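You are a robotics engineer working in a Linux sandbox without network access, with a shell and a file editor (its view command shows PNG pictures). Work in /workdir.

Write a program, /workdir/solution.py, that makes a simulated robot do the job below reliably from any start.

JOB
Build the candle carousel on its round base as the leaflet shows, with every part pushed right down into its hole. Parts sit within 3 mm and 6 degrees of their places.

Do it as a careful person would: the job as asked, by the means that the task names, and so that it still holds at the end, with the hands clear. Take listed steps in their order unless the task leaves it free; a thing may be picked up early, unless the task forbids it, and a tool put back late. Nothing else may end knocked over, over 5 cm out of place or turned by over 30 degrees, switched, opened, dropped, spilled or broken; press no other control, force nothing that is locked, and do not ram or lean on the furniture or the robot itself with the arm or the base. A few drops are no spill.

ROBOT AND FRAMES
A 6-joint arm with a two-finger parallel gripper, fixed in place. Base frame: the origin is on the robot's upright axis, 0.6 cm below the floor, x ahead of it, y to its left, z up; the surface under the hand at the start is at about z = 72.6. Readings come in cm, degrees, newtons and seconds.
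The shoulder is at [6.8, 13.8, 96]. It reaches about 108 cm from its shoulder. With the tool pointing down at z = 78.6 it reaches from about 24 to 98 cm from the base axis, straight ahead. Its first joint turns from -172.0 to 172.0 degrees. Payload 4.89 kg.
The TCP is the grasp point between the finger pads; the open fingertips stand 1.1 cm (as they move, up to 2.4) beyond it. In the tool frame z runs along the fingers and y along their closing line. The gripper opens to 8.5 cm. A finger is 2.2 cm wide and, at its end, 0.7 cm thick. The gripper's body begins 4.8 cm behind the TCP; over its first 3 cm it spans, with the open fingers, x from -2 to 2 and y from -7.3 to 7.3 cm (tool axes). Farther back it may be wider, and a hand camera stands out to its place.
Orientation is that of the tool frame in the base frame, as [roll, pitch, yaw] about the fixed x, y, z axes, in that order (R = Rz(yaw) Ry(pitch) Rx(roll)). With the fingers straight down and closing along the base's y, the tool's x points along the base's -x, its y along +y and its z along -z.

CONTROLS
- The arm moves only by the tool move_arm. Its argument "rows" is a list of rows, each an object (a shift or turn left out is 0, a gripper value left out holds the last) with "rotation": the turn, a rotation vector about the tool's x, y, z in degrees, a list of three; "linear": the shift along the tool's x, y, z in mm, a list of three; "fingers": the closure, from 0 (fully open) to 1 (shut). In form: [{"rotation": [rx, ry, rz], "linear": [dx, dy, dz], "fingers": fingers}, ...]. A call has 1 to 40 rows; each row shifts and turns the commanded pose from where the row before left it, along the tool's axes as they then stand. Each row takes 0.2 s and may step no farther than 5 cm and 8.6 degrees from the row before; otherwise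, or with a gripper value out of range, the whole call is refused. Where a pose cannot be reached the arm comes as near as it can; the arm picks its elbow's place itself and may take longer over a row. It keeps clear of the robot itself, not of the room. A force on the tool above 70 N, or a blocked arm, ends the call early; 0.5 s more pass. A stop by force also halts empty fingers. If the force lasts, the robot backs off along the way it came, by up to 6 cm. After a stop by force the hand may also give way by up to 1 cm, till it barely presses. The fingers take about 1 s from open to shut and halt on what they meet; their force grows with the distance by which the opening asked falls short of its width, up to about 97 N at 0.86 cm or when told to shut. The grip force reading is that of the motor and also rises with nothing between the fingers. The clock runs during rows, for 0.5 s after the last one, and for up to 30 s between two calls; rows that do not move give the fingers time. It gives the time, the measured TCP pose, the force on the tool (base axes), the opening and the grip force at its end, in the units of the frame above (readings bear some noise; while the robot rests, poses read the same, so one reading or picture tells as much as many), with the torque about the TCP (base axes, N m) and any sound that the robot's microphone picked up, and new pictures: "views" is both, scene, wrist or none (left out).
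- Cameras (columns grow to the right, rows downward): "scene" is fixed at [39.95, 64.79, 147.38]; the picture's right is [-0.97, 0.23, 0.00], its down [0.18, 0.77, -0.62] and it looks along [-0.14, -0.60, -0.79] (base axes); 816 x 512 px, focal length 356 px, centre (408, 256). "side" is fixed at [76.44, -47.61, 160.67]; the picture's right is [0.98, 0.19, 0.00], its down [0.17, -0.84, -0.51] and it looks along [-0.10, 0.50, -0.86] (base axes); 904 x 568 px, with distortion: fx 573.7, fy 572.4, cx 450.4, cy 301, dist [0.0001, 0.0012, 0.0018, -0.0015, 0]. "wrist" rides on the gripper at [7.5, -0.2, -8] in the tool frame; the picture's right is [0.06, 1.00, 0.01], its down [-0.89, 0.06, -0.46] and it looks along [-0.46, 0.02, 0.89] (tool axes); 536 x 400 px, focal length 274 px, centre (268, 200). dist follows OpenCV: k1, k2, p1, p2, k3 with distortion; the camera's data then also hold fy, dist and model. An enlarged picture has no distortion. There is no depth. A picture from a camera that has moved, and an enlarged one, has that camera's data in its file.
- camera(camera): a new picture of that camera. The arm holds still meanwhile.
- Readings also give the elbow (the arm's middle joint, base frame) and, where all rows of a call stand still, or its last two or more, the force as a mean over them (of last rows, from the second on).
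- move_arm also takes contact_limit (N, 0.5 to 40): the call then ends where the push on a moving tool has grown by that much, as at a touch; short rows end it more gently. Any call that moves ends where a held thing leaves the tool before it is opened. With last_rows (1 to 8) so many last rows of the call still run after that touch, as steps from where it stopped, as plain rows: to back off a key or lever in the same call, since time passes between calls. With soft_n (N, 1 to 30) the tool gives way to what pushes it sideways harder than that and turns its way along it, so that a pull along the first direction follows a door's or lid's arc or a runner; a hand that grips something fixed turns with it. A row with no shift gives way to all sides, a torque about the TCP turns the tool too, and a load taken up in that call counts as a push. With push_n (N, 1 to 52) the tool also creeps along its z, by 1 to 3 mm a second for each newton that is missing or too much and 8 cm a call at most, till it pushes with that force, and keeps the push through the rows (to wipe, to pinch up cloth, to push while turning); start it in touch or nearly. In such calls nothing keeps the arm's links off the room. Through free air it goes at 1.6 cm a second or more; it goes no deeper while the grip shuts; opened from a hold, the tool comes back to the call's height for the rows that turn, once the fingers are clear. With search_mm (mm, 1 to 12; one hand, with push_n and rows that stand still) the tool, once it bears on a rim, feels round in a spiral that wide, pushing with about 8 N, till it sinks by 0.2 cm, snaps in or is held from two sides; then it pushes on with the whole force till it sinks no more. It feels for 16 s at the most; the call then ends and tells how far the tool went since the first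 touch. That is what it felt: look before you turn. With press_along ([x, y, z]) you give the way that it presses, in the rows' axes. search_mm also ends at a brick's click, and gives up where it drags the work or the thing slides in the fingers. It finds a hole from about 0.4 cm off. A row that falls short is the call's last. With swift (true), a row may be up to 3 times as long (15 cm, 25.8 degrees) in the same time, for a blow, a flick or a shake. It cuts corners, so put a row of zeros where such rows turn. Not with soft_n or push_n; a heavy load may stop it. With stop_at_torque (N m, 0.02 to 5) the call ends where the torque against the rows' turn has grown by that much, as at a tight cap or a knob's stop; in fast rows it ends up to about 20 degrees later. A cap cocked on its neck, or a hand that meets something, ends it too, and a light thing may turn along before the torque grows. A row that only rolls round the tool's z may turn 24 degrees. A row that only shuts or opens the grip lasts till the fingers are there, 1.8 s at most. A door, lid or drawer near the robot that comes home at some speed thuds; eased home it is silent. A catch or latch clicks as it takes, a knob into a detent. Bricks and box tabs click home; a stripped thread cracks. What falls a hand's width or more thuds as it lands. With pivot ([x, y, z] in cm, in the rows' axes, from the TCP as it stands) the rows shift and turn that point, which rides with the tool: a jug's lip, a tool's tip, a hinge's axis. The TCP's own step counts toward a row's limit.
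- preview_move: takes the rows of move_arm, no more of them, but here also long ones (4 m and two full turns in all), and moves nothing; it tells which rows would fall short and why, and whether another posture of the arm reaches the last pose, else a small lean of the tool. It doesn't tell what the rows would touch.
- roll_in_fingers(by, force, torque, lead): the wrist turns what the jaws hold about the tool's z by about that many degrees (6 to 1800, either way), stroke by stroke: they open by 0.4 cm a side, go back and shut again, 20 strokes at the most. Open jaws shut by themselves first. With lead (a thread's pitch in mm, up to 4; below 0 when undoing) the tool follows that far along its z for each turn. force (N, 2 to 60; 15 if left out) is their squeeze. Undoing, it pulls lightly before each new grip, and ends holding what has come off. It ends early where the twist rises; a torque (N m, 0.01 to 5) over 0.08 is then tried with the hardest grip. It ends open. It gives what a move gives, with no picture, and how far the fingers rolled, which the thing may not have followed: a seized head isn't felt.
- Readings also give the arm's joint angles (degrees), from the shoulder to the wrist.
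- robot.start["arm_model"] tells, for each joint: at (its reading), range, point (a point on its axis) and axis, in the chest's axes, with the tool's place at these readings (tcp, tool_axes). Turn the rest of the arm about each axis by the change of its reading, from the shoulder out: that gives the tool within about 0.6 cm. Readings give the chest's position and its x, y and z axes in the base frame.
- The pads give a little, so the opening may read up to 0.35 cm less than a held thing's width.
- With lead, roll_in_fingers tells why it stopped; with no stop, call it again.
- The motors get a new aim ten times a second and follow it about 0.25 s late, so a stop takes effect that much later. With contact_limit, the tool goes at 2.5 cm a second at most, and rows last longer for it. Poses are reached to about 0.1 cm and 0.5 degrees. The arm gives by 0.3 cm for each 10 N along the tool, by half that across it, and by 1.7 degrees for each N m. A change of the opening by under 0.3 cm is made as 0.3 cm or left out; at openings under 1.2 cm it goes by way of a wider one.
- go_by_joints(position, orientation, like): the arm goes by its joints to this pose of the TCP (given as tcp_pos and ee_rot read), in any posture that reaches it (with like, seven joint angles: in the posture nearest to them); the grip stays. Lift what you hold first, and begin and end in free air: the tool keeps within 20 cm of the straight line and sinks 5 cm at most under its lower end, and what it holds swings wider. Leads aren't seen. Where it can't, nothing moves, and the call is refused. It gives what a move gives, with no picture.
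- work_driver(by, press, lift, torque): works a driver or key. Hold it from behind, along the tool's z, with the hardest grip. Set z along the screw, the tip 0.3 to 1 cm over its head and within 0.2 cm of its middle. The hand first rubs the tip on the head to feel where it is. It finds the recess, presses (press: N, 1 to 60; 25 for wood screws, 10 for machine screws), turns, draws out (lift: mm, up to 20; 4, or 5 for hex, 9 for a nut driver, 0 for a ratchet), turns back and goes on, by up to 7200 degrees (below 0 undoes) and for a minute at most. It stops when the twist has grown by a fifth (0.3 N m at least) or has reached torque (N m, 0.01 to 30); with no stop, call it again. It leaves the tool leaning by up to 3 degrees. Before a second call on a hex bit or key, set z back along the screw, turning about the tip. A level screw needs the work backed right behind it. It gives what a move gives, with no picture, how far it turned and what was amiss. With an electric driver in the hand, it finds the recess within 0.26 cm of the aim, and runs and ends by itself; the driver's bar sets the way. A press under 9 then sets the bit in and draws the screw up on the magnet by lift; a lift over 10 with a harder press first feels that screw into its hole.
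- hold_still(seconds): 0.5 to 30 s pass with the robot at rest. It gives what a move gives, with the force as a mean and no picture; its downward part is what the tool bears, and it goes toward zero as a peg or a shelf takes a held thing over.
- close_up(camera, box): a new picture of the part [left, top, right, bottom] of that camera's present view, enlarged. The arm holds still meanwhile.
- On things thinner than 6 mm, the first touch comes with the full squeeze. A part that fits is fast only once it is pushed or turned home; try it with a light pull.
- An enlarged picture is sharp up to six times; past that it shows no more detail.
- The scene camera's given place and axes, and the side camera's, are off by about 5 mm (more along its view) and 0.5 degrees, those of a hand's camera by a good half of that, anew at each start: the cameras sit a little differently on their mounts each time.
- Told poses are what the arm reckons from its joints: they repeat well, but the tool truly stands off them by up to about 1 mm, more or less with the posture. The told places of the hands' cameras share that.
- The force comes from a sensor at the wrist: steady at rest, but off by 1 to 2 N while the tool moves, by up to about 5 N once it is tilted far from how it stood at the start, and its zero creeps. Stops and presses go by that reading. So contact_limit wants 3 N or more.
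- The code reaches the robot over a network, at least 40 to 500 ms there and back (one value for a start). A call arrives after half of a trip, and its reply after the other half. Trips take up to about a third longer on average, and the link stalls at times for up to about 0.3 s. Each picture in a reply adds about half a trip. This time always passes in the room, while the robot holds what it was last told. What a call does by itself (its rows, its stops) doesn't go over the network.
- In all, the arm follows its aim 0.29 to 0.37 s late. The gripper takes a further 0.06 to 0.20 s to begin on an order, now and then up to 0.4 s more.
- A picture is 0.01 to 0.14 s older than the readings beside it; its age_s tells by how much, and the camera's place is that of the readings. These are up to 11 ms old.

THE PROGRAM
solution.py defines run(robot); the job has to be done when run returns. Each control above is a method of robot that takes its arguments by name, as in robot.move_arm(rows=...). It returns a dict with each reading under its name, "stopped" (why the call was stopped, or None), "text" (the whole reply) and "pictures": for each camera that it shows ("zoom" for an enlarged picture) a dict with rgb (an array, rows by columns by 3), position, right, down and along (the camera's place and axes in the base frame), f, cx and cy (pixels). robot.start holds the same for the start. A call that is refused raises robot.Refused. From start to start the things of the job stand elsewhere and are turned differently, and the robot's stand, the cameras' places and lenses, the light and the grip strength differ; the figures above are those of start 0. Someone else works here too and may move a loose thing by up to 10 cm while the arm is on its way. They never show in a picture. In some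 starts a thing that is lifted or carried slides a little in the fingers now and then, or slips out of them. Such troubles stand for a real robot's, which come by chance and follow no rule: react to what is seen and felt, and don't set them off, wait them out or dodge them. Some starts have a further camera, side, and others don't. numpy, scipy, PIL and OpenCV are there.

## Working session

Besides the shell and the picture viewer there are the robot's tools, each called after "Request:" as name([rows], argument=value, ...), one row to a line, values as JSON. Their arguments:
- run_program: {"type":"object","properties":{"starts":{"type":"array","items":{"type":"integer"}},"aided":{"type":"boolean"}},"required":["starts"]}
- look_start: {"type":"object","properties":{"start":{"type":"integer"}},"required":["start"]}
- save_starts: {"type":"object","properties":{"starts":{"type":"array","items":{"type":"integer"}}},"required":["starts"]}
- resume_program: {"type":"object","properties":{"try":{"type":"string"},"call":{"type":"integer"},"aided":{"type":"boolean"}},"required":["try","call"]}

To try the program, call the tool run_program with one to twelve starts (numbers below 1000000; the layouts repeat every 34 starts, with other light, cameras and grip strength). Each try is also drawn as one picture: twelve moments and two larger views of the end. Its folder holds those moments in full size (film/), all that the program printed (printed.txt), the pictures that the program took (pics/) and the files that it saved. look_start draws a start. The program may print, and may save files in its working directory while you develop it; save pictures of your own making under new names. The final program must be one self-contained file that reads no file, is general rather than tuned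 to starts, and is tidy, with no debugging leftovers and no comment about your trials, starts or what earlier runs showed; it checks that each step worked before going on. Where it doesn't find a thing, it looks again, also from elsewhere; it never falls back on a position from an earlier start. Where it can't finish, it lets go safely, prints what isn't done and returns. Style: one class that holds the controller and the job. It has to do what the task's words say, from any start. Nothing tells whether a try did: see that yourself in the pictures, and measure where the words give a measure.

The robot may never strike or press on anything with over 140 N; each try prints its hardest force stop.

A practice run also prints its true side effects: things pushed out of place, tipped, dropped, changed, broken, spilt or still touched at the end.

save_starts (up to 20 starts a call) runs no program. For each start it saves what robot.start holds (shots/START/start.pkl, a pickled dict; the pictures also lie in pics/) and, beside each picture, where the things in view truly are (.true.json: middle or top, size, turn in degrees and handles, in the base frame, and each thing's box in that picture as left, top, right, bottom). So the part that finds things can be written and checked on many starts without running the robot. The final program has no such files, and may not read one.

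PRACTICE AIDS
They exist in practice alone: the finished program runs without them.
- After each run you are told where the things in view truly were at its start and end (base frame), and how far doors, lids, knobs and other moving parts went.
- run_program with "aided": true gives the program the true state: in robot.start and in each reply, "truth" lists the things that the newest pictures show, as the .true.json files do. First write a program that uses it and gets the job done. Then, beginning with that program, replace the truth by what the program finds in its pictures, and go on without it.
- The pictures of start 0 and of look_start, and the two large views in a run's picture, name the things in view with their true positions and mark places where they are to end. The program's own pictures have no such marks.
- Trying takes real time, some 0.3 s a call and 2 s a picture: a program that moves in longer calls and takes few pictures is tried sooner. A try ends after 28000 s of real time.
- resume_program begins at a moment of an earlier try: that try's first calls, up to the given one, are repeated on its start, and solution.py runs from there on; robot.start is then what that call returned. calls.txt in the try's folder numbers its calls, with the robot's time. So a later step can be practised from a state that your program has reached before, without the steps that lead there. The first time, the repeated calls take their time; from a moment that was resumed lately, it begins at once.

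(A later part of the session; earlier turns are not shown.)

```bash
cd /workdir && wc -l src/*.py && cat mk.sh && cat src/a_geometry.py src/b_things.py
```

```text
   277 src/a_geometry.py
    88 src/b_things.py
   150 src/c_arm.py
   138 src/d_vision.py
   283 src/e_finding.py
   135 src/g_grips.py
   192 src/m_controller.py
   596 src/n_job.py
  1859 total
#!/bin/bash
# mk.sh [state file]
cd /workdir; cat src/[a-y]_*.py dev_run.py > solution.py
if [ -n "$1" ]; then python3 -c "print('RESUME =',repr(open('$1','rb').read()))" >> solution.py; fi
"""Builds the candle carousel: turntable, trees, pillars, cross, candles, hub and vanes, in the leaflet's order.

Every thing is a small solid model. Its pose comes from fitting the model's edges to hand-camera pictures, and
grips and ways are chosen by their clearance in the same models. Lengths are in cm, poses are 4 x 4 matrices.
"""
from functools import lru_cache
from itertools import product
from types import SimpleNamespace as Record

import cv2
import numpy as np
from scipy import ndimage
from scipy.spatial.transform import Rotation

X, Y, Z = np.eye(3)


# ---------------------------------------------------------------- poses

def unit(v):
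    return v / np.maximum(np.linalg.norm(v, axis=-1, keepdims=True), 1e-12)


def pose(rotation=np.eye(3), place=(0, 0, 0)):
    rotation, place = np.asarray(rotation), np.asarray(place)
    out = np.zeros(np.broadcast_shapes(rotation.shape[:-2], place.shape[:-1]) + (4, 4))
    out[..., :3, :3], out[..., :3, 3], out[..., 3, 3] = rotation, place, 1
    return out


def shift(place):
    return pose(place=place)


def spin(vector):
    """The rotation matrix of a rotation vector in radians."""
    vector = np.asarray(vector, float)
    return Rotation.from_rotvec(vector.reshape(-1, 3)).as_matrix().reshape(vector.shape[:-1] + (3, 3))


def turn(axis, degrees):
    return pose(spin(np.radians(degrees)[..., None] * axis))


def rotvec(matrix):
    return Rotation.from_matrix(matrix[..., :3, :3]).as_rotvec()


def inv(at):
    back = np.swapaxes(at[..., :3, :3], -1, -2)
    return pose(back, -(back @ at[..., :3, 3:])[..., 0])


def put(at, points):
    """Points of a thing's own frame, in the frame in which the thing stands at that pose (or those poses)."""
    points = np.asarray(points, float)
    if points.ndim == 1:
        return at[..., :3, :3] @ points + at[..., :3, 3]
    return points @ np.swapaxes(at[..., :3, :3], -1, -2) + at[..., None, :3, 3]


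def about(point, motion):
    return shift(point) @ motion @ shift(-np.asarray(point))


def swing(a, b):
    """The least rotation that takes direction a to direction b."""
    a, b = unit(a), unit(b)
    axis = np.cross(a, b)
    return pose(spin(unit(axis) * np.arctan2(np.linalg.norm(axis, axis=-1), np.sum(a * b, -1))[..., None]))


def angle(a, b):
    return np.degrees(np.arccos(np.clip(np.sum(unit(a) * unit(b), -1), -1, 1)))


def wrap(degrees):
    return (degrees + 180) % 360 - 180


def ring(radius, count, start=0.0, z=0.0):
    a = np.radians(start + np.arange(count) * 360 / count)
    return np.stack([radius * np.cos(a), radius * np.sin(a), np.full(count, z)], 1)


# ---------------------------------------------------------------- solids

EDGE_STEP = 0.12
FOLD, RIDGE, ROUND, RIM = range(4)


def edge_rows(start, end, first, second, sort, step=EDGE_STEP):
    """Samples along straight edges: point, direction, the normals of the two faces, sort of edge, length."""
    rows = []
    for a, b, n, m in zip(*np.broadcast_arrays(start, end, first, second)):
        length = np.linalg.norm(b - a)
        count = int(length / step + 0.937) or 1
        points = a + (b - a) * (np.arange(count)[:, None] + 0.5) / count
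        rows.append(np.hstack([points, np.tile([*(b - a) / length, *n, *m, sort, length / count], (count, 1))]))
    return np.vstack(rows)


def outline_distance(outline, cell=0.025, border=1.0):
    """A function that gives the signed distance of points of a plane from a polygon."""
    low = outline.min(0) - border
    size = np.ceil((outline.max(0) + border - low) / cell).astype(int)
    grid = np.stack(np.meshgrid(*map(np.arange, size), indexing="ij"), -1) * cell + low
    nearest, inside = np.full(size, np.inf), np.zeros(size, bool)
    for a, b in zip(outline, np.roll(outline, -1, 0)):
        along = np.clip((grid - a) @ (b - a) / max((b - a) @ (b - a), 1e-12), 0, 1)
        nearest = np.minimum(nearest, np.linalg.norm(grid - a - along[..., None] * (b - a), axis=-1))
        if a[1] != b[1]:
            crossing = a[0] + (grid[..., 1] - a[1]) * (b[0] - a[0]) / (b[1] - a[1])
            inside ^= ((a[1] > grid[..., 1]) != (b[1] > grid[..., 1])) & (grid[..., 0] < crossing)
    table = np.where(inside, -nearest, nearest)

    def distance(u, v):
        u, v = (u - low[0]) / cell, (v - low[1]) / cell
        i, j = np.clip(u, 0, size[0] - 1), np.clip(v, 0, size[1] - 1)
        return table[(i + 0.5).astype(int), (j + 0.5).astype(int)] + cell * np.hypot(u - i, v - j)
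    return distance


def solid(colour, distance, edges, at):
    at = np.eye(4) if at is None else at
    back = inv(at)
    edges[:, :3] = put(at, edges[:, :3])
    edges[:, 3:12] = (edges[:, 3:12].reshape(-1, 3) @ at[:3, :3].T).reshape(-1, 9)
    return Record(colour=colour, distance=lambda p: distance(put(back, p)), edges=edges,
                  skin=spread_out(edges[:, :3], 200), low=edges[:, :3].min(0), high=edges[:, :3].max(0))


def turned(colour, profile, at=None):
    """A body of revolution; the profile lists (radius, height) from the foot to the top."""
    profile = np.array(profile, float)
    whole = np.vstack([[0, profile[0, 1]], profile, [0, profile[-1, 1]]])
    normals = unit(np.diff(whole, axis=0)[:, ::-1] * [1, -1])
    count = int(np.clip(profile[:, 0].max() * 20, 40, 120)) // 4 * 4
    spokes, between = ring(1, count), ring(1, count, 180 / count)
    circles = [r * spokes + z * Z for r, z in profile]
    edges = []
    for i, circle in enumerate(circles):
        below, above = normals[i], normals[i + 1]
        convex, sharp = below[0] * above[1] > below[1] * above[0], below @ above < 0.82
        if convex or sharp:
            edges.append(edge_rows(circle, np.roll(circle, -1, 0), below[0] * between + below[1] * Z,
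                                   above[0] * between + above[1] * Z,
                                   FOLD if not convex else RIDGE if sharp else ROUND, 1.0))
        if i + 1 < len(circles) and abs(above[0]) > 0.05:
            faces = above[0] * between + above[1] * Z
            edges.append(edge_rows(circle, circles[i + 1], faces, np.roll(faces, 1, 0), ROUND))
    flat = lru_cache(None)(lambda: outline_distance(np.vstack([profile, profile[::-1] * [-1, 1]])))
    return solid(colour, lambda p: flat()(np.hypot(p[:, 0], p[:, 1]), p[:, 2]), np.vstack(edges), at)


def slab(colour, outline, bottom, top, at=None, flat=None, step=EDGE_STEP):
    """A convex outline, anticlockwise, drawn out between two heights."""
    outline = np.array(outline, float)
    lower, upper = (np.c_[outline, np.full(len(outline), z)] for z in (bottom, top))
    sides = unit(np.cross(np.roll(lower, -1, 0) - lower, Z))
    edges = [edge_rows(lower, np.roll(lower, -1, 0), -Z, sides, RIDGE, step),
             edge_rows(upper, np.roll(upper, -1, 0), Z, sides, RIDGE, step),
             edge_rows(lower, upper, sides, np.roll(sides, 1, 0), RIDGE if len(outline) == 4 else ROUND, step)]
    table = lru_cache(None)(lambda: flat or outline_distance(outline))

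    def distance(p):
        return corner_distance(table()(p[:, 0], p[:, 1]), np.maximum(bottom - p[:, 2], p[:, 2] - top))
    return solid(colour, distance, np.vstack(edges), at)


def corner_distance(a, b):
    return np.hypot(np.maximum(a, 0), np.maximum(b, 0)) + np.minimum(np.maximum(a, b), 0)


def box(colour, x0, x1, y0, y1, z0, z1, at=None):
    return slab(colour, [(x0, y0), (x1, y0), (x1, y1), (x0, y1)], z0, z1, at,
                lambda x, y: corner_distance(np.maximum(x0 - x, x - x1), np.maximum(y0 - y, y - y1)),
                max(EDGE_STEP, max(x1 - x0, y1 - y0, z1 - z0) / 50))


def rounded(corners):
    """An outline from corners (x, y, radius)."""
    corners, points = np.array(corners, float), []
    for before, (*corner, radius), after in zip(np.roll(corners, 1, 0), corners, np.roll(corners, -1, 0)):
        a, b = unit(before[:2] - corner), unit(after[:2] - corner)
        half = np.arccos(a @ b) / 2
        centre = corner + unit(a + b) * radius / np.sin(half)
        first, last = (corner + side * radius / np.tan(half) - centre for side in (a, b))
        points += [centre + radius * unit(first + (last - first) * t) for t in np.linspace(0, 1, 7 if radius else 1)]
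    return points


def rim(outline, facing=Z):
    """The edge of a hole in a face."""
    following = np.roll(outline, -1, 0)
    walls = unit(np.cross(Z, following - outline))
    return edge_rows(outline, following, facing, walls, RIM)


def shape(solids, holes=()):
    """Solids and the rims of holes, joined into one."""
    edges = np.vstack([np.c_[s.edges, np.full(len(s.edges), COLOURS.index(s.colour))] for s in solids]
                      + [np.c_[hole, np.zeros(len(hole))] for hole in holes])
    points = edges[:, :3]
    middle = (points.min(0) + points.max(0)) / 2
    return Record(solids=solids, scale=1.0, middle=middle, radius=np.linalg.norm(points - middle, axis=1).max() + 0.2,
                  skin=spread_out(points, 160), points=points, along=edges[:, 3:6], first=edges[:, 6:9],
                  second=edges[:, 9:12], sort=edges[:, 12].astype(int), length=edges[:, 13],
                  colour=edges[:, 14].astype(int))


def spread_out(points, count):
    """So many of the points, each as far as can be from those before it."""
    gaps, chosen = np.linalg.norm(points - points.mean(0), axis=1) + 1e3, []
    for _ in range(count):
        chosen.append(points[gaps.argmax()])
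        gaps = np.minimum(gaps, np.linalg.norm(points - chosen[-1], axis=1))
    return np.array(chosen)


def distance_to(things, points, limit):
    """Signed distances of points from the nearest of the things; exact up to the limit."""
    flat = points.reshape(-1, 3)
    limit = np.broadcast_to(limit, points.shape[:-1]).ravel()
    nearest = limit.astype(float)
    if not len(flat):
        return nearest.reshape(points.shape[:-1])
    low, high, most = flat.min(0), flat.max(0), limit.max()
    squares = np.einsum("ij,ij->i", flat, flat)
    for thing in things:
        form = thing.shape
        middle = put(thing.pose, form.middle)
        if np.linalg.norm(middle - np.clip(middle, low, high)) > form.radius + most:
            continue
        near = np.flatnonzero(squares - flat @ (2 * middle) + middle @ middle < (form.radius + limit) ** 2)
        own = (flat[near] - thing.pose[:3, 3]) @ thing.pose[:3, :3] / form.scale
        (x, y, z), margin = own.T.copy(), limit[near] / form.scale
        for s in form.solids:
            outside = np.maximum(s.low[2] - z, z - s.high[2])
            for column, axis in ((x, 0), (y, 1)):
                outside = np.maximum(outside, np.maximum(s.low[axis] - column, column - s.high[axis]))
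            close = np.flatnonzero(outside < margin)
            if len(close):
                nearest[near[close]] = np.minimum(nearest[near[close]], s.distance(own[close]) * form.scale)
    return nearest.reshape(points.shape[:-1])


def in_sight(things, points, eye):
    """Which of the points can be seen from the eye, past the things."""
    if not len(points):
        return np.zeros(0, bool)
    way, centre = unit(eye - points), points.mean(0)
    middles = np.array([put(thing.pose, thing.shape.middle) for thing in things]) - centre
    line = eye - centre
    beside = np.linalg.norm(middles - np.clip(middles @ line / (line @ line), 0, 1)[:, None] * line, axis=1)
    beside -= np.linalg.norm(points - centre, axis=1).max()
    things = [thing for thing, gap in zip(things, beside) if gap < thing.shape.radius]
    gone, seen = np.full(len(points), 0.15), np.ones(len(points), bool)
    going, length = np.arange(len(points)), np.linalg.norm(eye - points, axis=1)
    for step in range(22):
        free = distance_to(things, points[going] + way[going] * gone[going, None], 1.0 + step)
        seen[going[free < 0]] = False
        gone[going] += np.maximum(free, 0) + 0.12 + 0.03 * step
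        going = going[(free >= 0) & (gone[going] < length[going] - 1)]
        if not len(going):
            break
    return seen


def resized(form, factor):
    lengths = ("scale", "middle", "radius", "skin", "points", "length")
    return Record(**{**vars(form), **{name: getattr(form, name) * factor for name in lengths}})


def apart(form, a, b):
    """How far a thing's points move at the most between two poses."""
    return np.linalg.norm(put(a, form.skin[:24]) - put(b, form.skin[:24]), axis=-1).max(-1)


# ---------------------------------------------------------------- the things of the job, at their nominal size

COLOURS = ("dark", "blue", "wood", "brown", "red", "green", "white", "brass", "steel", "pale")
ORDER = {"turntable": 1, "tree": 3, "pillar": 4, "cross": 1, "candle": 4, "hub": 1, "vane": 6}
TABLE, BASE_TOP, BOSS_TOP, CUP_TOP, DISC_TOP, SHAFT_TOP, HUB_TOP = -0.87, 1.6, 2.25, 3.33, 2.08, 20.0, 2.65
PILLAR_HOLES, CUPS, TREE_HOLES = ring(6.8, 4, 45, BASE_TOP), ring(9, 4, 0, CUP_TOP), ring(3.2, 3, 0, DISC_TOP)
RACK_HOLES = np.array(list(product((5.22, 11.5), (-26.15, -31.7), [1.6])))
SLOTS = turn(Z, np.arange(6) * 60) @ shift([1.55, 0, HUB_TOP])
# For each part: what holds it and where, how deep it goes in, the depth that shows it has entered, and the push (N).
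SEATS = {kind: Record(holder=holder, at=at, depth=depth, entered=entered, push=push) for
         kind, holder, at, depth, entered, push in [
             ("turntable", "base", shift([(BOSS_TOP - 1.32) * Z]) @ turn(Z, 60), 1.32, 0.6, 12),
             ("tree", "turntable", shift(TREE_HOLES - 0.7 * Z), 0.7, 0.42, 8),
             ("pillar", "base", shift(PILLAR_HOLES - 1.3 * Z), 1.3, 0.6, 16),
             ("cross", "base", shift([14.57 * Z]) @ turn(Z, 45), 6.36, 0.22, 24),
             ("candle", "base", shift(CUPS - 1.56 * Z), 1.56, 0.6, 16),
             ("hub", "turntable", shift([18.23 * Z]) @ turn(Z, 30), 1.77, 0.7, 14),
             ("vane", "hub", SLOTS, 1.3, 0.7, 7)]}
BLADE, LEAFLET_LEAN = shift(0.6 * Z) @ turn(X, 30), turn(Y, 28)
TABLE_TOP = np.array(list(product(np.linspace(-23, 42, 20), np.linspace(-37, 64, 28), [TABLE])))


@lru_cache(None)
def model(kind):
    if kind in ("kit", "tray", "base"):
        tray = [box("blue", -21, 17, -36.45, 36.45, TABLE, 0),
                box("red", -21, 17, 34.75, 35.9, 0, 1.58), box("red", -21, 17, -35.9, -34.75, 0, 1.58),
                box("wood", -18.1, -15.35, -6.25, 9.25, 0, 1.0), box("wood", -17.2, -8.2, 14.7, 17.7, 0, 1.4),
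                box("wood", 4.3, 13.3, 14.7, 17.7, 0, 1.4), box("wood", -18.4, 14.5, 21.57, 23.95, 0, 2.2),
                box("wood", 3.4, 13.27, -33.45, -24.4, 0, 1.6), box("wood", 8.3, 12.7, -19.55, -15.2, 0, 1.6)]
        cup = [(1.1, BASE_TOP), (1.7, 1.83), (1.04, 1.86), (1.04, 3.0), (1.12, CUP_TOP)]
        base = [turned("brown", [(10.8, 0), (10.96, 0.15), (10.96, 1.45), (10.9, BASE_TOP)]),
                turned("brass", [(1.58, BASE_TOP), (1.5, BOSS_TOP)]),
                *(turned("brass", cup, shift(place)) for place in ring(9, 4))]
        holes = [rim(ring(0.66, 32) + hole) for hole in PILLAR_HOLES] + [rim(ring(0.835, 32) + hole) for hole in CUPS]
        holes.append(rim(ring(0.455, 24, 0, BOSS_TOP)))
        return shape(tray) if kind == "tray" else shape(tray + base if kind == "kit" else base, holes)
    if kind == "unseen":
        return shape([box("dark", -25, 26, -40, 42, 0, 20.5)])
    if kind == "room":
        return shape([box("dark", -28, 60, -44, 90, -6, TABLE), box("dark", -30, 50, -90, -46, -6, 18),
                      box("dark", -30, 7, 49, 90, TABLE, 55), box("dark", -30, 50, 74, 90, TABLE, 55)])
    if kind == "leaflet":
        return shape([box("white", 0, 0.2, -21.1, 21.1, 0, 31.2, LEAFLET_LEAN)])
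    if kind == "turntable":
        return shape([turned("red", [(0.5, 8.3), (0.8, 8.68), (0.8, 11.08), (0.5, 11.5)]),
                      turned("white", [(4.99, 1.32), (4.99, DISC_TOP)]),
                      turned("steel", [(0.1, 0), (0.295, 0.4), (0.295, 19.6), (0.1, SHAFT_TOP)])],
                     [rim(ring(0.395, 24) + hole) for hole in TREE_HOLES])
    if kind == "tree":
        return shape([turned("green", [(1.3, 1.3), (1.3, 2.2), (0.82, 2.7), (1.0, 2.7), (1.0, 3.6), (0.55, 4.1),
                                       (0.7, 4.1), (0.7, 4.73), (0.05, 6.12)]),
                      turned("wood", [(0.2, 0), (0.35, 0.2), (0.35, 0.7)]), turned("brown", [(0.74, 0.7), (0.74, 1.3)])])
    if kind == "pillar":
        return shape([turned("wood", [(0.42, 0), (0.6, 0.3), (0.6, 1.3), (1.12, 1.3), (1.12, 2.1), (0.75, 2.8),
                                      (0.9, 3.4), (0.75, 4), (0.9, 4.7), (0.9, 11.25), (0.74, 12), (0.91, 12.6),
                                      (0.72, 13.2), (0.9, 13.6), (0.9, 14.3), (0.4, 14.3), (0.4, 15.5), (0.13, 16)])])
    if kind == "cross":
        bar = rounded([(-8, -1.09, 0.82), (8, -1.09, 0.82), (8, 1.09, 0.82), (-8, 1.09, 0.82)])
        return shape([slab("red", bar, 0.03, 0.97, turn(Z, yaw)) for yaw in (0, 90)],
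                     [rim(ring(0.467, 24) + hole) for hole in ring(6.8, 4, 0, 0.97)] + [rim(ring(0.357, 24, 0, 0.97))])
    if kind == "candle":
        return shape([turned("red", [(0.58, 0), (0.7, 0.15), (0.7, 7.22), (0.25, 8)]),
                      turned("white", [(0.06, 8), (0.06, 8.75)])])
    if kind == "hub":
        mouth = [(-0.418, -0.318, 0), (0.418, -0.318, 0), (0.418, 0.318, 0), (-0.418, 0.318, 0)]
        return shape([turned("brown", [(2.2, 0), (2.36, 0.15), (2.36, HUB_TOP)]),
                      turned("brass", [(0.41, HUB_TOP), (0.59, 3.1), (0.545, 3.42), (0.09, 4.2)])],
                     [rim(put(slot, mouth)) for slot in SLOTS])
    blade = rounded([(3.4, -1.1, 0), (9.8, -2.6, 1.2), (9.8, 2.6, 1.2), (3.4, 1.1, 0)])
    peg = [(-0.3, 0), (-0.3, -1.1), (-0.18, -1.3), (0.18, -1.3), (0.3, -1.1), (0.3, 0)]
    return shape([slab("wood", blade, -0.13, 0.13, BLADE), box("wood", -0.395, 4.2, -0.395, 0.395, 0.015, 1.185),
                  slab("wood", peg, -0.395, 0.395, pose(np.stack([Y, Z, X], 1)))])


def seats_of(kind, scale):
    return pose(SEATS[kind].at[:, :3, :3], SEATS[kind].at[:, :3, 3] * scale)


def at_rest(kind, holder, seat):
    """The pose of a part in its seat. A vane droops a little."""
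    return holder.pose @ seat @ turn(Y, 4.0 * (kind == "vane"))


def thing_at(kind, at, scale=1.0):
    return Record(kind=kind, shape=resized(model(kind), scale), pose=at, seat=None, proud=0.0, pushes=0)
```

```bash
cd /workdir && cat src/c_arm.py src/g_grips.py
```

```text
# ---------------------------------------------------------------- the arm

FULL_GAP = 8.52
SHOULDER, UPPER_ARM, FOREARM, SIDESTEP, WRIST, HAND = np.array([6.0, 0.0, 96.0]), 42.5, 39.2, 13.4, 10.0, 24.2
JOINT_LOW, JOINT_HIGH = np.array([-110, -60, 14, -55, 25, -168]), np.array([110, 105, 150, 262, 155, 168])


def joints_for(tool):
    """The joint angles that put the tool at a pose, with the elbow up."""
    x, z = tool[..., :3, 0], tool[..., :3, 2]
    wrist = tool[..., :3, 3] - HAND * z - SHOULDER
    first = np.arctan2(wrist[..., 1], wrist[..., 0]) - np.arcsin(
        SIDESTEP / np.maximum(np.hypot(wrist[..., 0], wrist[..., 1]), SIDESTEP))
    ahead = np.stack([np.cos(first), np.sin(first), 0 * first], -1)
    left = np.cross(Z, ahead)
    link = unit(np.cross(z, left))
    knee = wrist - WRIST * link
    out, up = np.sum(knee * ahead, -1), knee[..., 2]
    third = np.arccos(np.clip((out ** 2 + up ** 2 - UPPER_ARM ** 2 - FOREARM ** 2) / (2 * UPPER_ARM * FOREARM), -1, 1))
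    second = np.arctan2(out, up) - np.arctan2(FOREARM * np.sin(third), UPPER_ARM + FOREARM * np.cos(third))
    fourth = second + third + np.pi / 2 - np.arctan2(np.sum(link * ahead, -1), link[..., 2])
    fourth = (fourth + 1.35) % (2 * np.pi) - 1.35
    fifth = np.arccos(np.clip(np.sum(z * left, -1), -1, 1))
    sixth = np.arctan2(np.sum(np.cross(x, link) * z, -1), -np.sum(link * x, -1))
    return np.degrees(np.stack([first, second, third, fourth, fifth, sixth], -1))


def joint_room(joints):
    """Degrees to the nearest joint limit."""
    return np.minimum(joints - JOINT_LOW, JOINT_HIGH - joints).min(-1)


def arm_at(joints):
    """The tool's pose at those joint angles, and points along the arm's links."""
    first, second, third, fourth, fifth, sixth = np.moveaxis(np.radians(joints), -1, 0)[..., None]
    ahead, left = np.cos(first) * X + np.sin(first) * Y, np.cos(first) * Y - np.sin(first) * X
    leaning = lambda by: np.sin(by) * ahead + np.cos(by) * Z
    elbow = SHOULDER + UPPER_ARM * leaning(second)
    knee = elbow + FOREARM * leaning(second + third)
    link = leaning(second + third + np.pi / 2 - fourth)
    wrist = knee + SIDESTEP * left + WRIST * link
    z = np.cos(fifth) * left + np.sin(fifth) * np.cross(left, link)
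    x = -np.cos(sixth) * link - np.sin(sixth) * np.cross(z, link)
    points = [elbow + (knee - elbow) * share for share in (0.2, 0.4, 0.6, 0.8, 1)]
    points += [knee + 7 * left, wrist - 12 * link, wrist - 6 * link, wrist - 2 * z, wrist + 4 * z]
    return pose(np.stack([x, np.cross(z, x), z], -1), wrist + HAND * z), np.stack(points, -2)


def fingertip(gap):
    """How far the fingertips stand beyond the TCP."""
    return np.sqrt(5.7 ** 2 - (gap / 2 - 0.55) ** 2) - 3.3


def closure(gap):
    return float(np.clip(1 - gap / FULL_GAP, 0, 1))


def ball_grid(xs, first, last, count, radius):
    """Balls (x, y, z, radius) at each x, along a line between two points (y, z)."""
    return [(x, y, z, radius) for x in xs for y, z in np.linspace(first, last, count)]


@lru_cache(None)
def finger_balls(gap):
    """Balls that fill the fingers at that opening, in the tool's frame."""
    half, tip = gap / 2, fingertip(gap)
    joint = (np.interp(gap, [0, 2.5, 8.5], [5.7, 6.1, 6.45]), np.interp(gap, [0, 2.5, 8.5], [-6.5, -7.2, -9]))
    balls = np.array(
        ball_grid(np.linspace(-0.8, 0.8, 4), (half + 0.33, tip - 0.3), (half + 0.33, tip - 3.5), 8, 0.33)
        + ball_grid(np.linspace(-0.98, 0.98, 5), (half + 0.12, tip - 0.12), (half + 0.53, tip - 0.12), 2, 0.12)
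        + ball_grid((-0.98, 0.98), (half + 0.12, tip - 0.55), (half + 0.12, tip - 3.7), 8, 0.12)
        + ball_grid((-0.3, 0.3), (half + 0.8, tip - 1.2), (half + 0.8, tip - 4.0), 4, 0.55)
        + ball_grid((-1.3, 0, 1.3), (half + 0.75, tip - 4.6), (1.3, -8), 5, 0.7)
        + ball_grid((-1.1, 0, 1.1), (half + 2.35, tip - 5.1), joint, 5, 0.8))
    return np.vstack([balls, balls * [1, -1, 1, 1]])


@lru_cache(None)
def hand_balls(gap):
    """Balls that fill the whole hand with its camera."""
    return np.vstack([finger_balls(gap), ball_grid((-0.6, 0.6), (-1.2, -6.6), (1.2, -6.6), 2, 1.8),
                      ball_grid((0,), (-4.2, -9), (4.2, -9), 5, 2.3), ball_grid((0,), (0, -12), (0, -18), 4, 4.3),
                      ball_grid((-3.9,), (-1.3, -9.5), (1.3, -9.5), 2, 1.9),
                      ball_grid((-3.9,), (-1.3, -11.5), (1.3, -11.5), 2, 1.9),
                      [(8.1, 0, -9.9, 2.2), (5.4, 0, -11.5, 2.0), (7.5, 0, -12.3, 1.8), (2.2, 0, -9.3, 1.8)]])


def clearance(things, tools, gap, load=None, limit=2.0):
    """How far the hand, the arm and the load's points (tool frame) stay from the things, at each tool pose.

    Whatever lies farther from the fingertips counts as somewhat larger than it is.
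    """
    balls = hand_balls(round(gap, 1))
    points, radii = balls[:, :3], balls[:, 3] + np.interp(balls[:, 2], [-12, -1.5], [0.6, 0])
    if load is not None:
        points, radii = np.vstack([points, load]), np.r_[radii, np.zeros(len(load))]
    links = arm_at(joints_for(tools))[1]
    points, radii = np.concatenate([put(tools, points), links], -2), np.r_[radii, np.full(links.shape[-2], 6.5)]
    return (distance_to(things, points, radii + limit) - radii).min(-1)


def joint_line(start, end, step, degrees):
    """Tool poses along a straight line between two sets of joint angles, no farther apart than that."""
    shares = np.linspace(0, 1, 41)
    poses = arm_at(start + (end - start) * shares[:, None])[0]
    hops = inv(poses[:-1]) @ poses[1:]
    run = np.r_[0, np.cumsum(np.maximum(np.linalg.norm(hops[:, :3, 3], axis=1) / step,
                                        np.degrees(np.linalg.norm(rotvec(hops), axis=1)) / degrees) + 1e-9)]
    shares = np.interp(np.linspace(0, run[-1], int(run[-1]) + 2)[1:], run, shares)
    return arm_at(start + (end - start) * shares[:, None])[0]


def straight_line(start, end, step, degrees=4.0):
    way, twist = end[:3, 3] - start[:3, 3], rotvec(inv(start) @ end)
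    count = int(max(np.linalg.norm(way) / step, np.degrees(np.linalg.norm(twist)) / degrees)) + 1
    shares = np.arange(1, count + 1)[:, None] / count
    return shift(way * shares) @ start @ pose(spin(twist * shares))


def routes(things, start, end, gap, load):
    """Clear ways between two tool poses as lists of joint angles, low and short ones first."""
    ends = np.stack([start, end])
    first, last = joints_for(ends)
    free = clearance(things, ends, gap, load)
    chance, lowest = np.random.default_rng(0), ends[:, 2, 3].min()

    def raised(tool, level, aside=0.0):
        moved = shift(max(level - tool[2, 3], 0) * Z + aside * chance.normal(size=3) * [1, 1, 0.3]) @ tool
        joints = joints_for(moved) + aside * chance.normal(size=6) * [0, 0, 0, 1, 1, 2]
        return np.clip(joints, JOINT_LOW + [0, 0, 10, 0, 0, 0], JOINT_HIGH)

    def clear(a, b):
        poses = joint_line(a, b, 1.2, 4)
        gone = np.linalg.norm(poses[:, None, :3, 3] - ends[:, :3, 3], axis=2)
        return np.all(clearance(things, poses, gap, load) >= np.minimum((free + 0.12 * gone).min(1), 1.8) - 0.3)

    options = [[]] + [[raised(tool, lowest + rise) for tool in ends] for rise in range(4, 44, 4)]
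    options += [[raised(tool, lowest + rise, 7.0) for tool in ends] for rise in np.tile(np.linspace(5, 40, 30), 3)]
    for vias in options:
        stops = [first, *vias, last]
        if all(clear(a, b) for a, b in zip(stops, stops[1:])):
            yield stops


def rows_along(start, poses):
    """The rows of move_arm that lead from a tool pose through those that follow."""
    hops = inv(np.concatenate([start[None], poses[:-1]])) @ poses
    return [{"linear": (10 * hop[:3, 3]).tolist(), "rotation": np.degrees(rotvec(hop)).tolist()} for hop in hops]


# ---------------------------------------------------------------- choosing grips

PLAY, BACK_OFF = 1.0, 6.0


def symmetries(kind):
    count = {"turntable": 3, "cross": 4, "hub": 6, "vane": 1}.get(kind, 24)
    return turn(Z, np.arange(count) * 360 / count)


def hold(place, width, cost=0.0, closing=Y, azimuth=0, leans=range(-180, 180, 10)):
    return Record(place=np.array(place, float), width=width, cost=cost, closing=closing, azimuth=azimuth, leans=leans)


def holds_of(kind, scale):
    """Where a part can be held, the hand's best lean there, and how far the fingertips may go past that place."""
    if kind == "vane":
        corners = [hold((1.95, 0, 0.6), np.abs(way) @ [0, 0.79, 1.17], 1.5, way)
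                   for way in turn(X, np.array([-90, -65, -45, -25, 25, 45, 65]))[:, :3, 1]]
        blade = [hold((8.55, 0, 0.6), 4.64, 3, BLADE[:3, 1]), hold((4, 0, 0.6), 3.0, 4, BLADE[:3, 1]),
                 *(hold(put(BLADE, [7.5, y, 0]), 0.26, 3, BLADE[:3, 2]) for y in (-1.2, 1.2))]
        stem = [hold((x, 0, 0.6), 0.79, cost) for x, cost in [(1.3, 0), (0.8, 0.2), (1.85, 0.6), (-0.2, 1)]]
        return stem + corners + blade + [hold((0, 0, -0.7), 0.79, 3, X)], 0, (0.6, 0.35, 0.1)
    return {"turntable": ([hold(9.9 * Z, 1.6), *(hold(z * Z, 0.59, 1.5) for z in (17.5, 14, 6.5)),
                           hold((4, 0, 1.7), 0.76, 1, Z)], 30, (1.5, 0.7)),
            "tree": ([hold(1.75 * Z, 2.6)], -20, (0.7, 0.45, 0.25)),
            "pillar": ([hold(10 * Z, 1.8), hold(12.9 * Z, 1.8, 0.3), hold(7.5 * Z, 1.8, 0.5)], 20, (1.7, 1.1, 0.6, 0.2)),
            "cross": ([hold(0.5 * Z, 3.15 + 2.13 / scale, azimuth=45, leans=[0]),
                       *(hold((0, y, 0.5), 2.18, y, X) for y in (3, 5))], 0, (0.3, 0.15)),
            "candle": ([hold(5.8 * Z, 1.4), hold(4.5 * Z, 1.4, 0.3)], -20, (1.3, 0.8, 0.4, 0.1)),
            "hub": ([hold(1.4 * Z, 4.72)], 0, (0.9, 0.5, 0.1))}[kind]


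def top_of(kind, scale):
    """Where the fingertips can push on a part from above, and their opening for that."""
    place, gap = {"turntable": (SHAFT_TOP * Z, 0.05), "tree": (3.9 * Z, 1.5), "pillar": (14.3 * Z, 1.15),
                  "cross": (0.97 * Z, 1.45), "candle": (7.85 * Z, 0.65), "hub": (HUB_TOP * Z, 2.2),
                  "vane": ([0.5, 0, 1.185], 0.05)}[kind]
    return np.multiply(place, scale), gap * scale


def pushes(tip, gap, leans):
    """Tool poses with the fingertips at a point, leaning by so many degrees to all sides."""
    azimuth, lean, roll = np.array(list(product(range(0, 360, 15), leans, range(0, 360, 45)))).T
    return shift(tip) @ turn(Z, azimuth) @ turn(Y, 180 - lean) @ turn(Z, roll) @ shift(-fingertip(gap) * Z)


@lru_cache(None)
def grips(kind, scale):
    """The ways to hold a part, best first, with the tool's pose in the part's frame.

    A skewed grip only serves to move the part elsewhere, unless the part turns square as the fingers close.
    """
    (holds, best_lean, depths), part, found = holds_of(kind, scale), [thing_at(kind, np.eye(4), scale)], []
    rolls = (0, 180) if kind in ("cross", "vane") else (0,)
    azimuths = range(0, 360 // len(symmetries(kind)), 15) if kind in ("turntable", "hub") else (0,)
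    for (spot, lean), depth, roll in product([(spot, lean) for spot in holds for lean in spot.leans], depths, rolls):
        width, skew = spot.width * scale, angle(spot.closing, Y)
        hand = turn(Z, spot.azimuth) @ turn(Y, 180 + lean) @ turn(Z, roll) @ shift((depth - fingertip(width)) * Z)
        tool, square = shift(spot.place * scale) @ [swing(Y, spot.closing), np.eye(4)] @ hand
        balls = hand_balls(round(width + 0.7, 1))
        centres = put(tool @ shift(-np.arange(0, BACK_OFF)[:, None] * Z), balls[:, :3])
        if not (skew and lean % 20) and np.min(distance_to(part, centres, 5.0) - balls[:, 3]) > 0.22:
            cost = spot.cost + 2 * (1 - depth / depths[0]) + (abs(wrap(lean - best_lean)) / 30 + roll / 90) / (1 + skew / 15)
            found += [Record(tool=turn(Z, azimuth) @ tool, square=square, skew=skew, width=width, cost=cost)
                      for azimuth in azimuths]
    return sorted(found, key=lambda grip: grip.cost)


def access(things, tools, width, rise):
    """What it costs to take or leave a part at each tool pose; infinite where the hand can't.

    The open hand comes and goes along its fingers, and the hand with the part along the upright.
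    """
    room = np.full(len(tools), 0.8)
    steps = [(0, 0), (0.01, 0), (2, 0), (4, 0), (BACK_OFF, 0), (0, rise / 2), (0, rise)]
    for back, up in steps:
        moved = shift(up * Z) @ tools @ shift(-back * Z)
        room[joint_room(joints_for(moved)) < 2] = 0
        left = room > 0.04
        if not left.any():
            break
        room[left] = np.minimum(room[left], clearance(things, moved[left], width + PLAY * (back > 0), limit=0.8))
    cost = (0.3 / np.maximum(room, 0.01) - 0.375 + (angle(tools[:, :3, 2], -Z) / 50) ** 2
            + np.maximum(20 - joint_room(joints_for(tools)), 0) / 15)
    return np.where(room > 0.04, cost, np.inf)


def handlings(kind, scale, things, starts, goals, whims, bound=np.inf):
    """For each pose that a part may start from, the cheapest way to take it to one of the goals."""
    asides = np.array([0, -0.3, 0.3]) if kind == "vane" else np.zeros(len(symmetries(kind)))
    best = [Record(cost=bound, grip=None)] * len(starts)
    for grip in grips(kind, scale):
        limits = np.array([way.cost for way in best])
        limits = np.minimum(limits, limits.min() + 3)
        if grip.cost >= limits.max() or grip.skew and goals.seats is not None:
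            continue
        tools = starts[:, None] @ symmetries(kind) @ grip.tool @ shift(asides[:, None] * Y)
        costs = access(things, tools.reshape(-1, 4, 4), grip.width, 3.0).reshape(len(starts), -1)
        costs += grip.cost + 4 * abs(asides) + whims(costs.shape[1]) + whims(1)
        if np.any(costs.min(1) + goals.costs.min() < limits):
            costs += np.min(goals.costs + access(things, goals.poses @ grip.tool, grip.width, goals.rise))
            for i in np.flatnonzero(costs.min(1) < limits):
                k = costs[i].argmin()
                best[i] = Record(cost=costs[i, k], grip=grip, tool=tools[i, k], aside=asides[k])
    return best


def resting_places(kind, things, tray):
    """Poses in which a part can be let go on the free places of the tray, and what each costs."""
    form = resized(model(kind), tray.shape.scale)
    cells = np.stack(np.meshgrid(np.arange(-20, 17.0), np.arange(-34, 35.0), [0.7]), -1)[:, :, 0] * form.scale
    free = distance_to(things, put(tray.pose, cells), 1.0) > 0.55
    room, spots = ndimage.distance_transform_edt(np.pad(free, 1))[1:-1, 1:-1], []
    for _ in range(3):
        spots.append((cells.reshape(-1, 3)[room.argmax()] * [1, 1, 0], max(form.radius + 2 - room.max(), 0)))
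        room[np.linalg.norm(cells - spots[-1][0], axis=2) < 7] = 0
    if kind == "vane":
        lies = [turn(Y, pitch) @ turn(X, roll) for pitch, roll in product((12, 45), (-90, -60, -30, 0, 25))]
        lies = [(lie, angle((lie @ BLADE)[:3, 2], Z) / 10) for lie in lies] + [(turn(Y, 5) @ turn(X, 150), 16)]
    elif kind in ("cross", "hub"):
        lies = [(turn(Y, pitch), pitch / 30) for pitch in (0, 90, 180)[:3 if kind == "hub" else 1]]
    else:
        flat = {"turntable": 104, "tree": 102}.get(kind, 90)
        lies = [(turn(Y, flat - short) @ turn(Z, roll), short / 3) for short, roll in product((0, 25, 50), (0, 180))]
    poses, costs = [], []
    for (spot, crowding), (lie, cost), yaw in product(spots, lies, range(0, 360, 30)):
        points = put(lie, form.skin)
        middle = np.r_[(points.min(0) + points.max(0))[:2] / 2, points[:, 2].min() - 0.1]
        poses.append(tray.pose @ shift(spot) @ turn(Z, yaw) @ shift(-middle) @ lie)
        costs.append(crowding + cost)
    clear = distance_to(things, put(shift(0.5 * Z) @ poses, form.skin), 1.0).min(1) > 0.45
    return Record(poses=np.array(poses), costs=np.where(clear, costs, np.inf), rise=2.0, seats=None)
```

```bash
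cd /workdir && cat src/m_controller.py
```

```text
# ---------------------------------------------------------------- the controller and the job

STILL = {"linear": [0, 0, 0]}
SURFACE, FLUSH, PATIENCE = 73.0, 0.2, 14
FIRST_PUSHES, HARDER_PUSHES = (1, 1.6, 2.4), (1.6, 2.4, 3.2)
ON_TABLE = (3, 3, 3, 0, 0, 6)


class CarouselBuilder:
    """Builds the carousel. A step that doesn't work out raises RuntimeError; the builder then looks round afresh."""

    def __init__(self, robot):
        self.robot = robot
        self.fixed, self.parts = [], []
        self.tray = self.base = self.leaflet = self.held = self.palette = None
        self.mount, self.scale, self.weight = np.eye(4), 1.0, np.zeros(3)
        self.failures, self.unsure, self.chance = 0, False, np.random.default_rng(0)
        self.note(robot.start)
        self.camera = view_of(robot.camera(camera="wrist")["pictures"]["wrist"])
        self.lens = inv(self.tool) @ self.camera.eye

    # ------------------------------------------------------------ moving

    def note(self, reply):
        """Takes the readings from a reply, and tells why the call was stopped, if it was."""
        self.tool = pose(Rotation.from_euler("xyz", reply["ee_rot"], degrees=True).as_matrix(), reply["tcp_pos"])
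        self.gap, self.force = reply["finger_gap"], np.array(reply.get("mean force", reply["ft_force"]), float)
        if self.held:
            self.held.pose = self.tool @ self.held.grip
        return reply.get("stopped")

    def send(self, rows, **options):
        for first in range(0, len(rows), 40):
            stopped = self.note(self.robot.move_arm(rows=rows[first:first + 40], **options))
            if self.held and (self.gap < self.held.pinch - 0.1 or "left the tool" in str(stopped)):
                self.check_hold()
            if stopped:
                return stopped
        return None

    def check_hold(self):
        """Shuts the fingers, in case they have lost the part."""
        self.note(self.robot.move_arm(rows=[{"fingers": 1.0}] + [STILL] * 4))
        self.held.pinch = self.gap
        if self.gap < 0.1:
            part, self.held = self.held, None
            self.forget(part)
            raise RuntimeError(f"the {part.kind} slipped out of the fingers")

    def forget(self, part):
        self.parts = [other for other in self.parts if other is not part]

    def slide(self, tool, step=1.5, **options):
        """Goes straight to a tool pose."""
        return self.send(rows_along(self.tool, straight_line(self.tool, tool, step)), **options)

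    def fingers(self, gap):
        self.send([{"fingers": closure(gap)}])

    def weigh(self):
        """Notes the force that is read with nothing in touch."""
        self.send([STILL] * 2)
        self.weight = self.force

    def others(self, *left_out):
        return [thing for thing in self.fixed + self.parts if all(thing is not one for one in (*left_out, self.held))]

    def load(self):
        return put(self.held.grip, self.held.shape.skin) if self.held else None

    def reachable(self, poses):
        """Whether the robot itself finds the way through these tool poses within its reach."""
        poses = poses[np.unique(np.linspace(0, len(poses) - 1, 38).round().astype(int))]
        return "short" not in self.robot.preview_move(rows=rows_along(self.tool, poses))["text"]

    def travel(self, tool):
        """Goes to a tool pose by a clear way, and tells whether there was one."""
        step = 3.0 if self.held else 4.5
        for _, stops in zip(range(3), routes(self.others(), self.tool, tool, self.gap, self.load())):
            legs = [joint_line(a, b, step, 7.5) for a, b in zip(stops, stops[1:])]
            if not self.reachable(np.concatenate(legs)):
                continue
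            starts = [self.tool] + [leg[-1] for leg in legs]
            stopped = self.send([row for start, leg in zip(starts, legs) for row in rows_along(start, leg) + [STILL] * 2])
            if stopped or np.linalg.norm(self.tool[:3, 3] - tool[:3, 3]) > 1.0:
                raise RuntimeError(f"the arm didn't arrive ({stopped})")
            return True
        return False

    # ------------------------------------------------------------ looking

    def picture(self, points=None):
        """A picture of the hand camera, enlarged so that it just holds the points."""
        if points is None:
            shot = self.robot.camera(camera="wrist")["pictures"]["wrist"]
        else:
            self.camera.eye, size = self.tool @ self.lens @ self.mount, self.camera.size
            pixels = np.clip(project(self.camera, points)[0], 0, size)
            extent = size * np.clip(1.1 * (np.ptp(pixels, axis=0) / size).max() + 0.04, 0.2, 1)
            corner = np.clip((pixels.min(0) + pixels.max(0) - extent) / 2, 0, size - extent)
            shot = self.robot.close_up(camera="wrist", box=np.r_[corner, corner + extent].tolist())["pictures"]["zoom"]
        view = view_of(shot, self.mount, self.tool, self.gap)
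        if self.palette is not None:
            view.colours = colours_in(view, self.palette)
        return view

    def look(self, target, radius, side, distance, heading=None, subjects=()):
        """A picture of what lies round the target, from as near to that side and distance as the arm gets."""
        sides = put(swing(Z, side), unit(np.vstack([Z, ring(0.2, 6, 0, 1), ring(0.45, 8, 0, 1), ring(0.8, 8, 20, 1)])))
        sides = sides[sides[:, 2] > 0.15]
        marks = np.vstack([put(thing.pose, thing.shape.skin[:30]) for thing in subjects] + [target + 3 * Z]) + 0.2 * Z
        hidden = np.array([1 - in_sight(self.others(*subjects), marks, target + way * distance).mean() for way in sides])
        which, far, roll = np.array(list(product(range(len(sides)), (0.85, 1, 1.25, 1.6), range(0, 360, 24)))).T
        ways, ray = sides[which.astype(int)], unit(self.lens[:3, :3] @ [0, -0.25, 1])
        tools = shift(target + ways * distance * far[:, None]) @ swing(ray, -ways) @ turn(ray, roll) @ shift(-self.lens[:3, 3])
        joints = joints_for(tools)
        cost = (angle(ways, side) / 12 + 4 * np.abs(np.log(far)) + 6 * hidden[which.astype(int)]
                + np.abs(joints - joints_for(self.tool)).max(1) / 100 + angle(tools[:, :3, 2], -Z) / 60)
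        if heading is not None:
            cost += angle(tools[:, :3, 0], heading) / 20
        order = np.flatnonzero(joint_room(joints) > 3)
        order = order[np.argsort(cost[order])][:500]
        for tool in tools[order][clearance(self.others(), tools[order], self.gap, self.load(), 2.5) > 2.4][:30:3]:
            if self.travel(tool):
                return self.picture(target + ring(radius, 4) @ (self.tool @ self.lens)[:3, :3].T)
        return self.picture()

    def on_tray(self, point):
        return put(self.tray.pose, np.asarray(point, float) * self.scale)

    def side(self, azimuth, lean):
        """The direction that leans by so many degrees from the upright, toward that azimuth of the tray."""
        return (self.tray.pose @ turn(Z, azimuth) @ turn(Y, lean))[:3, 2]

    def set_tray(self, at, kind="kit"):
        """Notes where the tray is. The kit is the tray together with the base."""
        self.tray = thing_at(kind, at, self.scale)
        self.fixed[:2] = self.tray, thing_at("room", at, self.scale)

    def find_tray(self):
        """Finds the tray from the fixed cameras and from high above it, and gives the pictures of it."""
        views = [view_of(shot) for name, shot in self.robot.start["pictures"].items() if name != "wrist"]
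        self.slide(shift(max(SURFACE + 40 - self.tool[2, 3], 0) * Z) @ self.tool, 4.0)
        self.fingers(3.0)
        home = self.tool
        for aside in (0, -15, 15, -30):
            self.slide(about(SHOULDER, turn(Z, aside)) @ home, 4.0)
            views.append(self.picture())
            score, at = match_tray(views, SURFACE)
            if score < 0.26 - 0.04 * self.failures:
                continue
            self.set_tray(at)
            self.fixed[2:] = [thing_at("unseen", at)] + [thing_at("leaflet", at @ shift([19, y, 0]), 1.1) for y in (-12, 12)]
            close = [self.look(self.on_tray([-3, y, 0]), 26, self.side(180, 12), 46) for y in (-8, 8)]
            for along, self.scale in product((0, -2.5, 2.5), (0.96, 1.02, 0.92)):
                self.set_tray(at @ shift(along * Y))
                fit(self.tray, close, [], 3.5, ON_TABLE)
                if fit(self.tray, close, [], 1.5, ON_TABLE, calibrate=True).support > 0.45:
                    self.set_tray(self.tray.pose)
                    return close
        raise RuntimeError("the tray isn't to be found")

    def searching_widely(self):
        return self.failures > 0 and len(self.parts) < sum(ORDER.values())

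    def look_round(self):
        """Pictures that show every spot on and round the tray from several sides."""
        stations = [(-12, -24, 200), (-10, -26, 300), (12, -24, 220), (14, -22, 110), (-12, -16, 60), (-14, 0, 330),
                    (-12, 2, 170), (14, -2, 240), (14, 4, 100), (14, 28, 290), (14, 28, 170), (10, 28, 60),
                    (-12, 28, 330), (-12, 26, 110), (-10, 30, 230)]
        if self.searching_widely():
            stations += [(12, 48, 270), (14, 50, 330), (28, 48, 240), (28, 40, 170), (30, 30, 120), (-4, 40, 280),
                         (28, -32, 180), (28, -32, 250)]
        return ([self.look(self.on_tray([8, -27, 7]), 15, self.side(azimuth, 40), 36) for azimuth in (235, 275, 315)]
                + [self.look(self.on_tray([x, y, 0]), 18, self.side(azimuth + 35 * self.failures, 27), 40)
                   for x, y, azimuth in stations])

    def calibrate(self, views):
        """Fits the hand camera's mount, and the tray's place and size, to the views and to some of the bare base."""
        views = views + [self.look(self.on_tray(BASE_TOP * Z), 10.5, self.side(azimuth, 25), 34, self.side(heading, 90))
                         for azimuth, heading in [(90, 70), (180, 180), (270, 270), (0, 340)]]
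        for reach in (1.5, 1.5, 0.8, 0.8, 0.4, 0.2):
            result = fit(self.tray, views, [], reach, ON_TABLE, calibrate=True)
            self.mount, self.scale = self.mount @ result.mount, self.scale * result.growth
            self.set_tray(self.tray.pose)
            for view in views:
                view.eye = view.eye @ result.mount
        if result.support < 0.45:
            raise RuntimeError("the tray doesn't look as it should")
        return views
```

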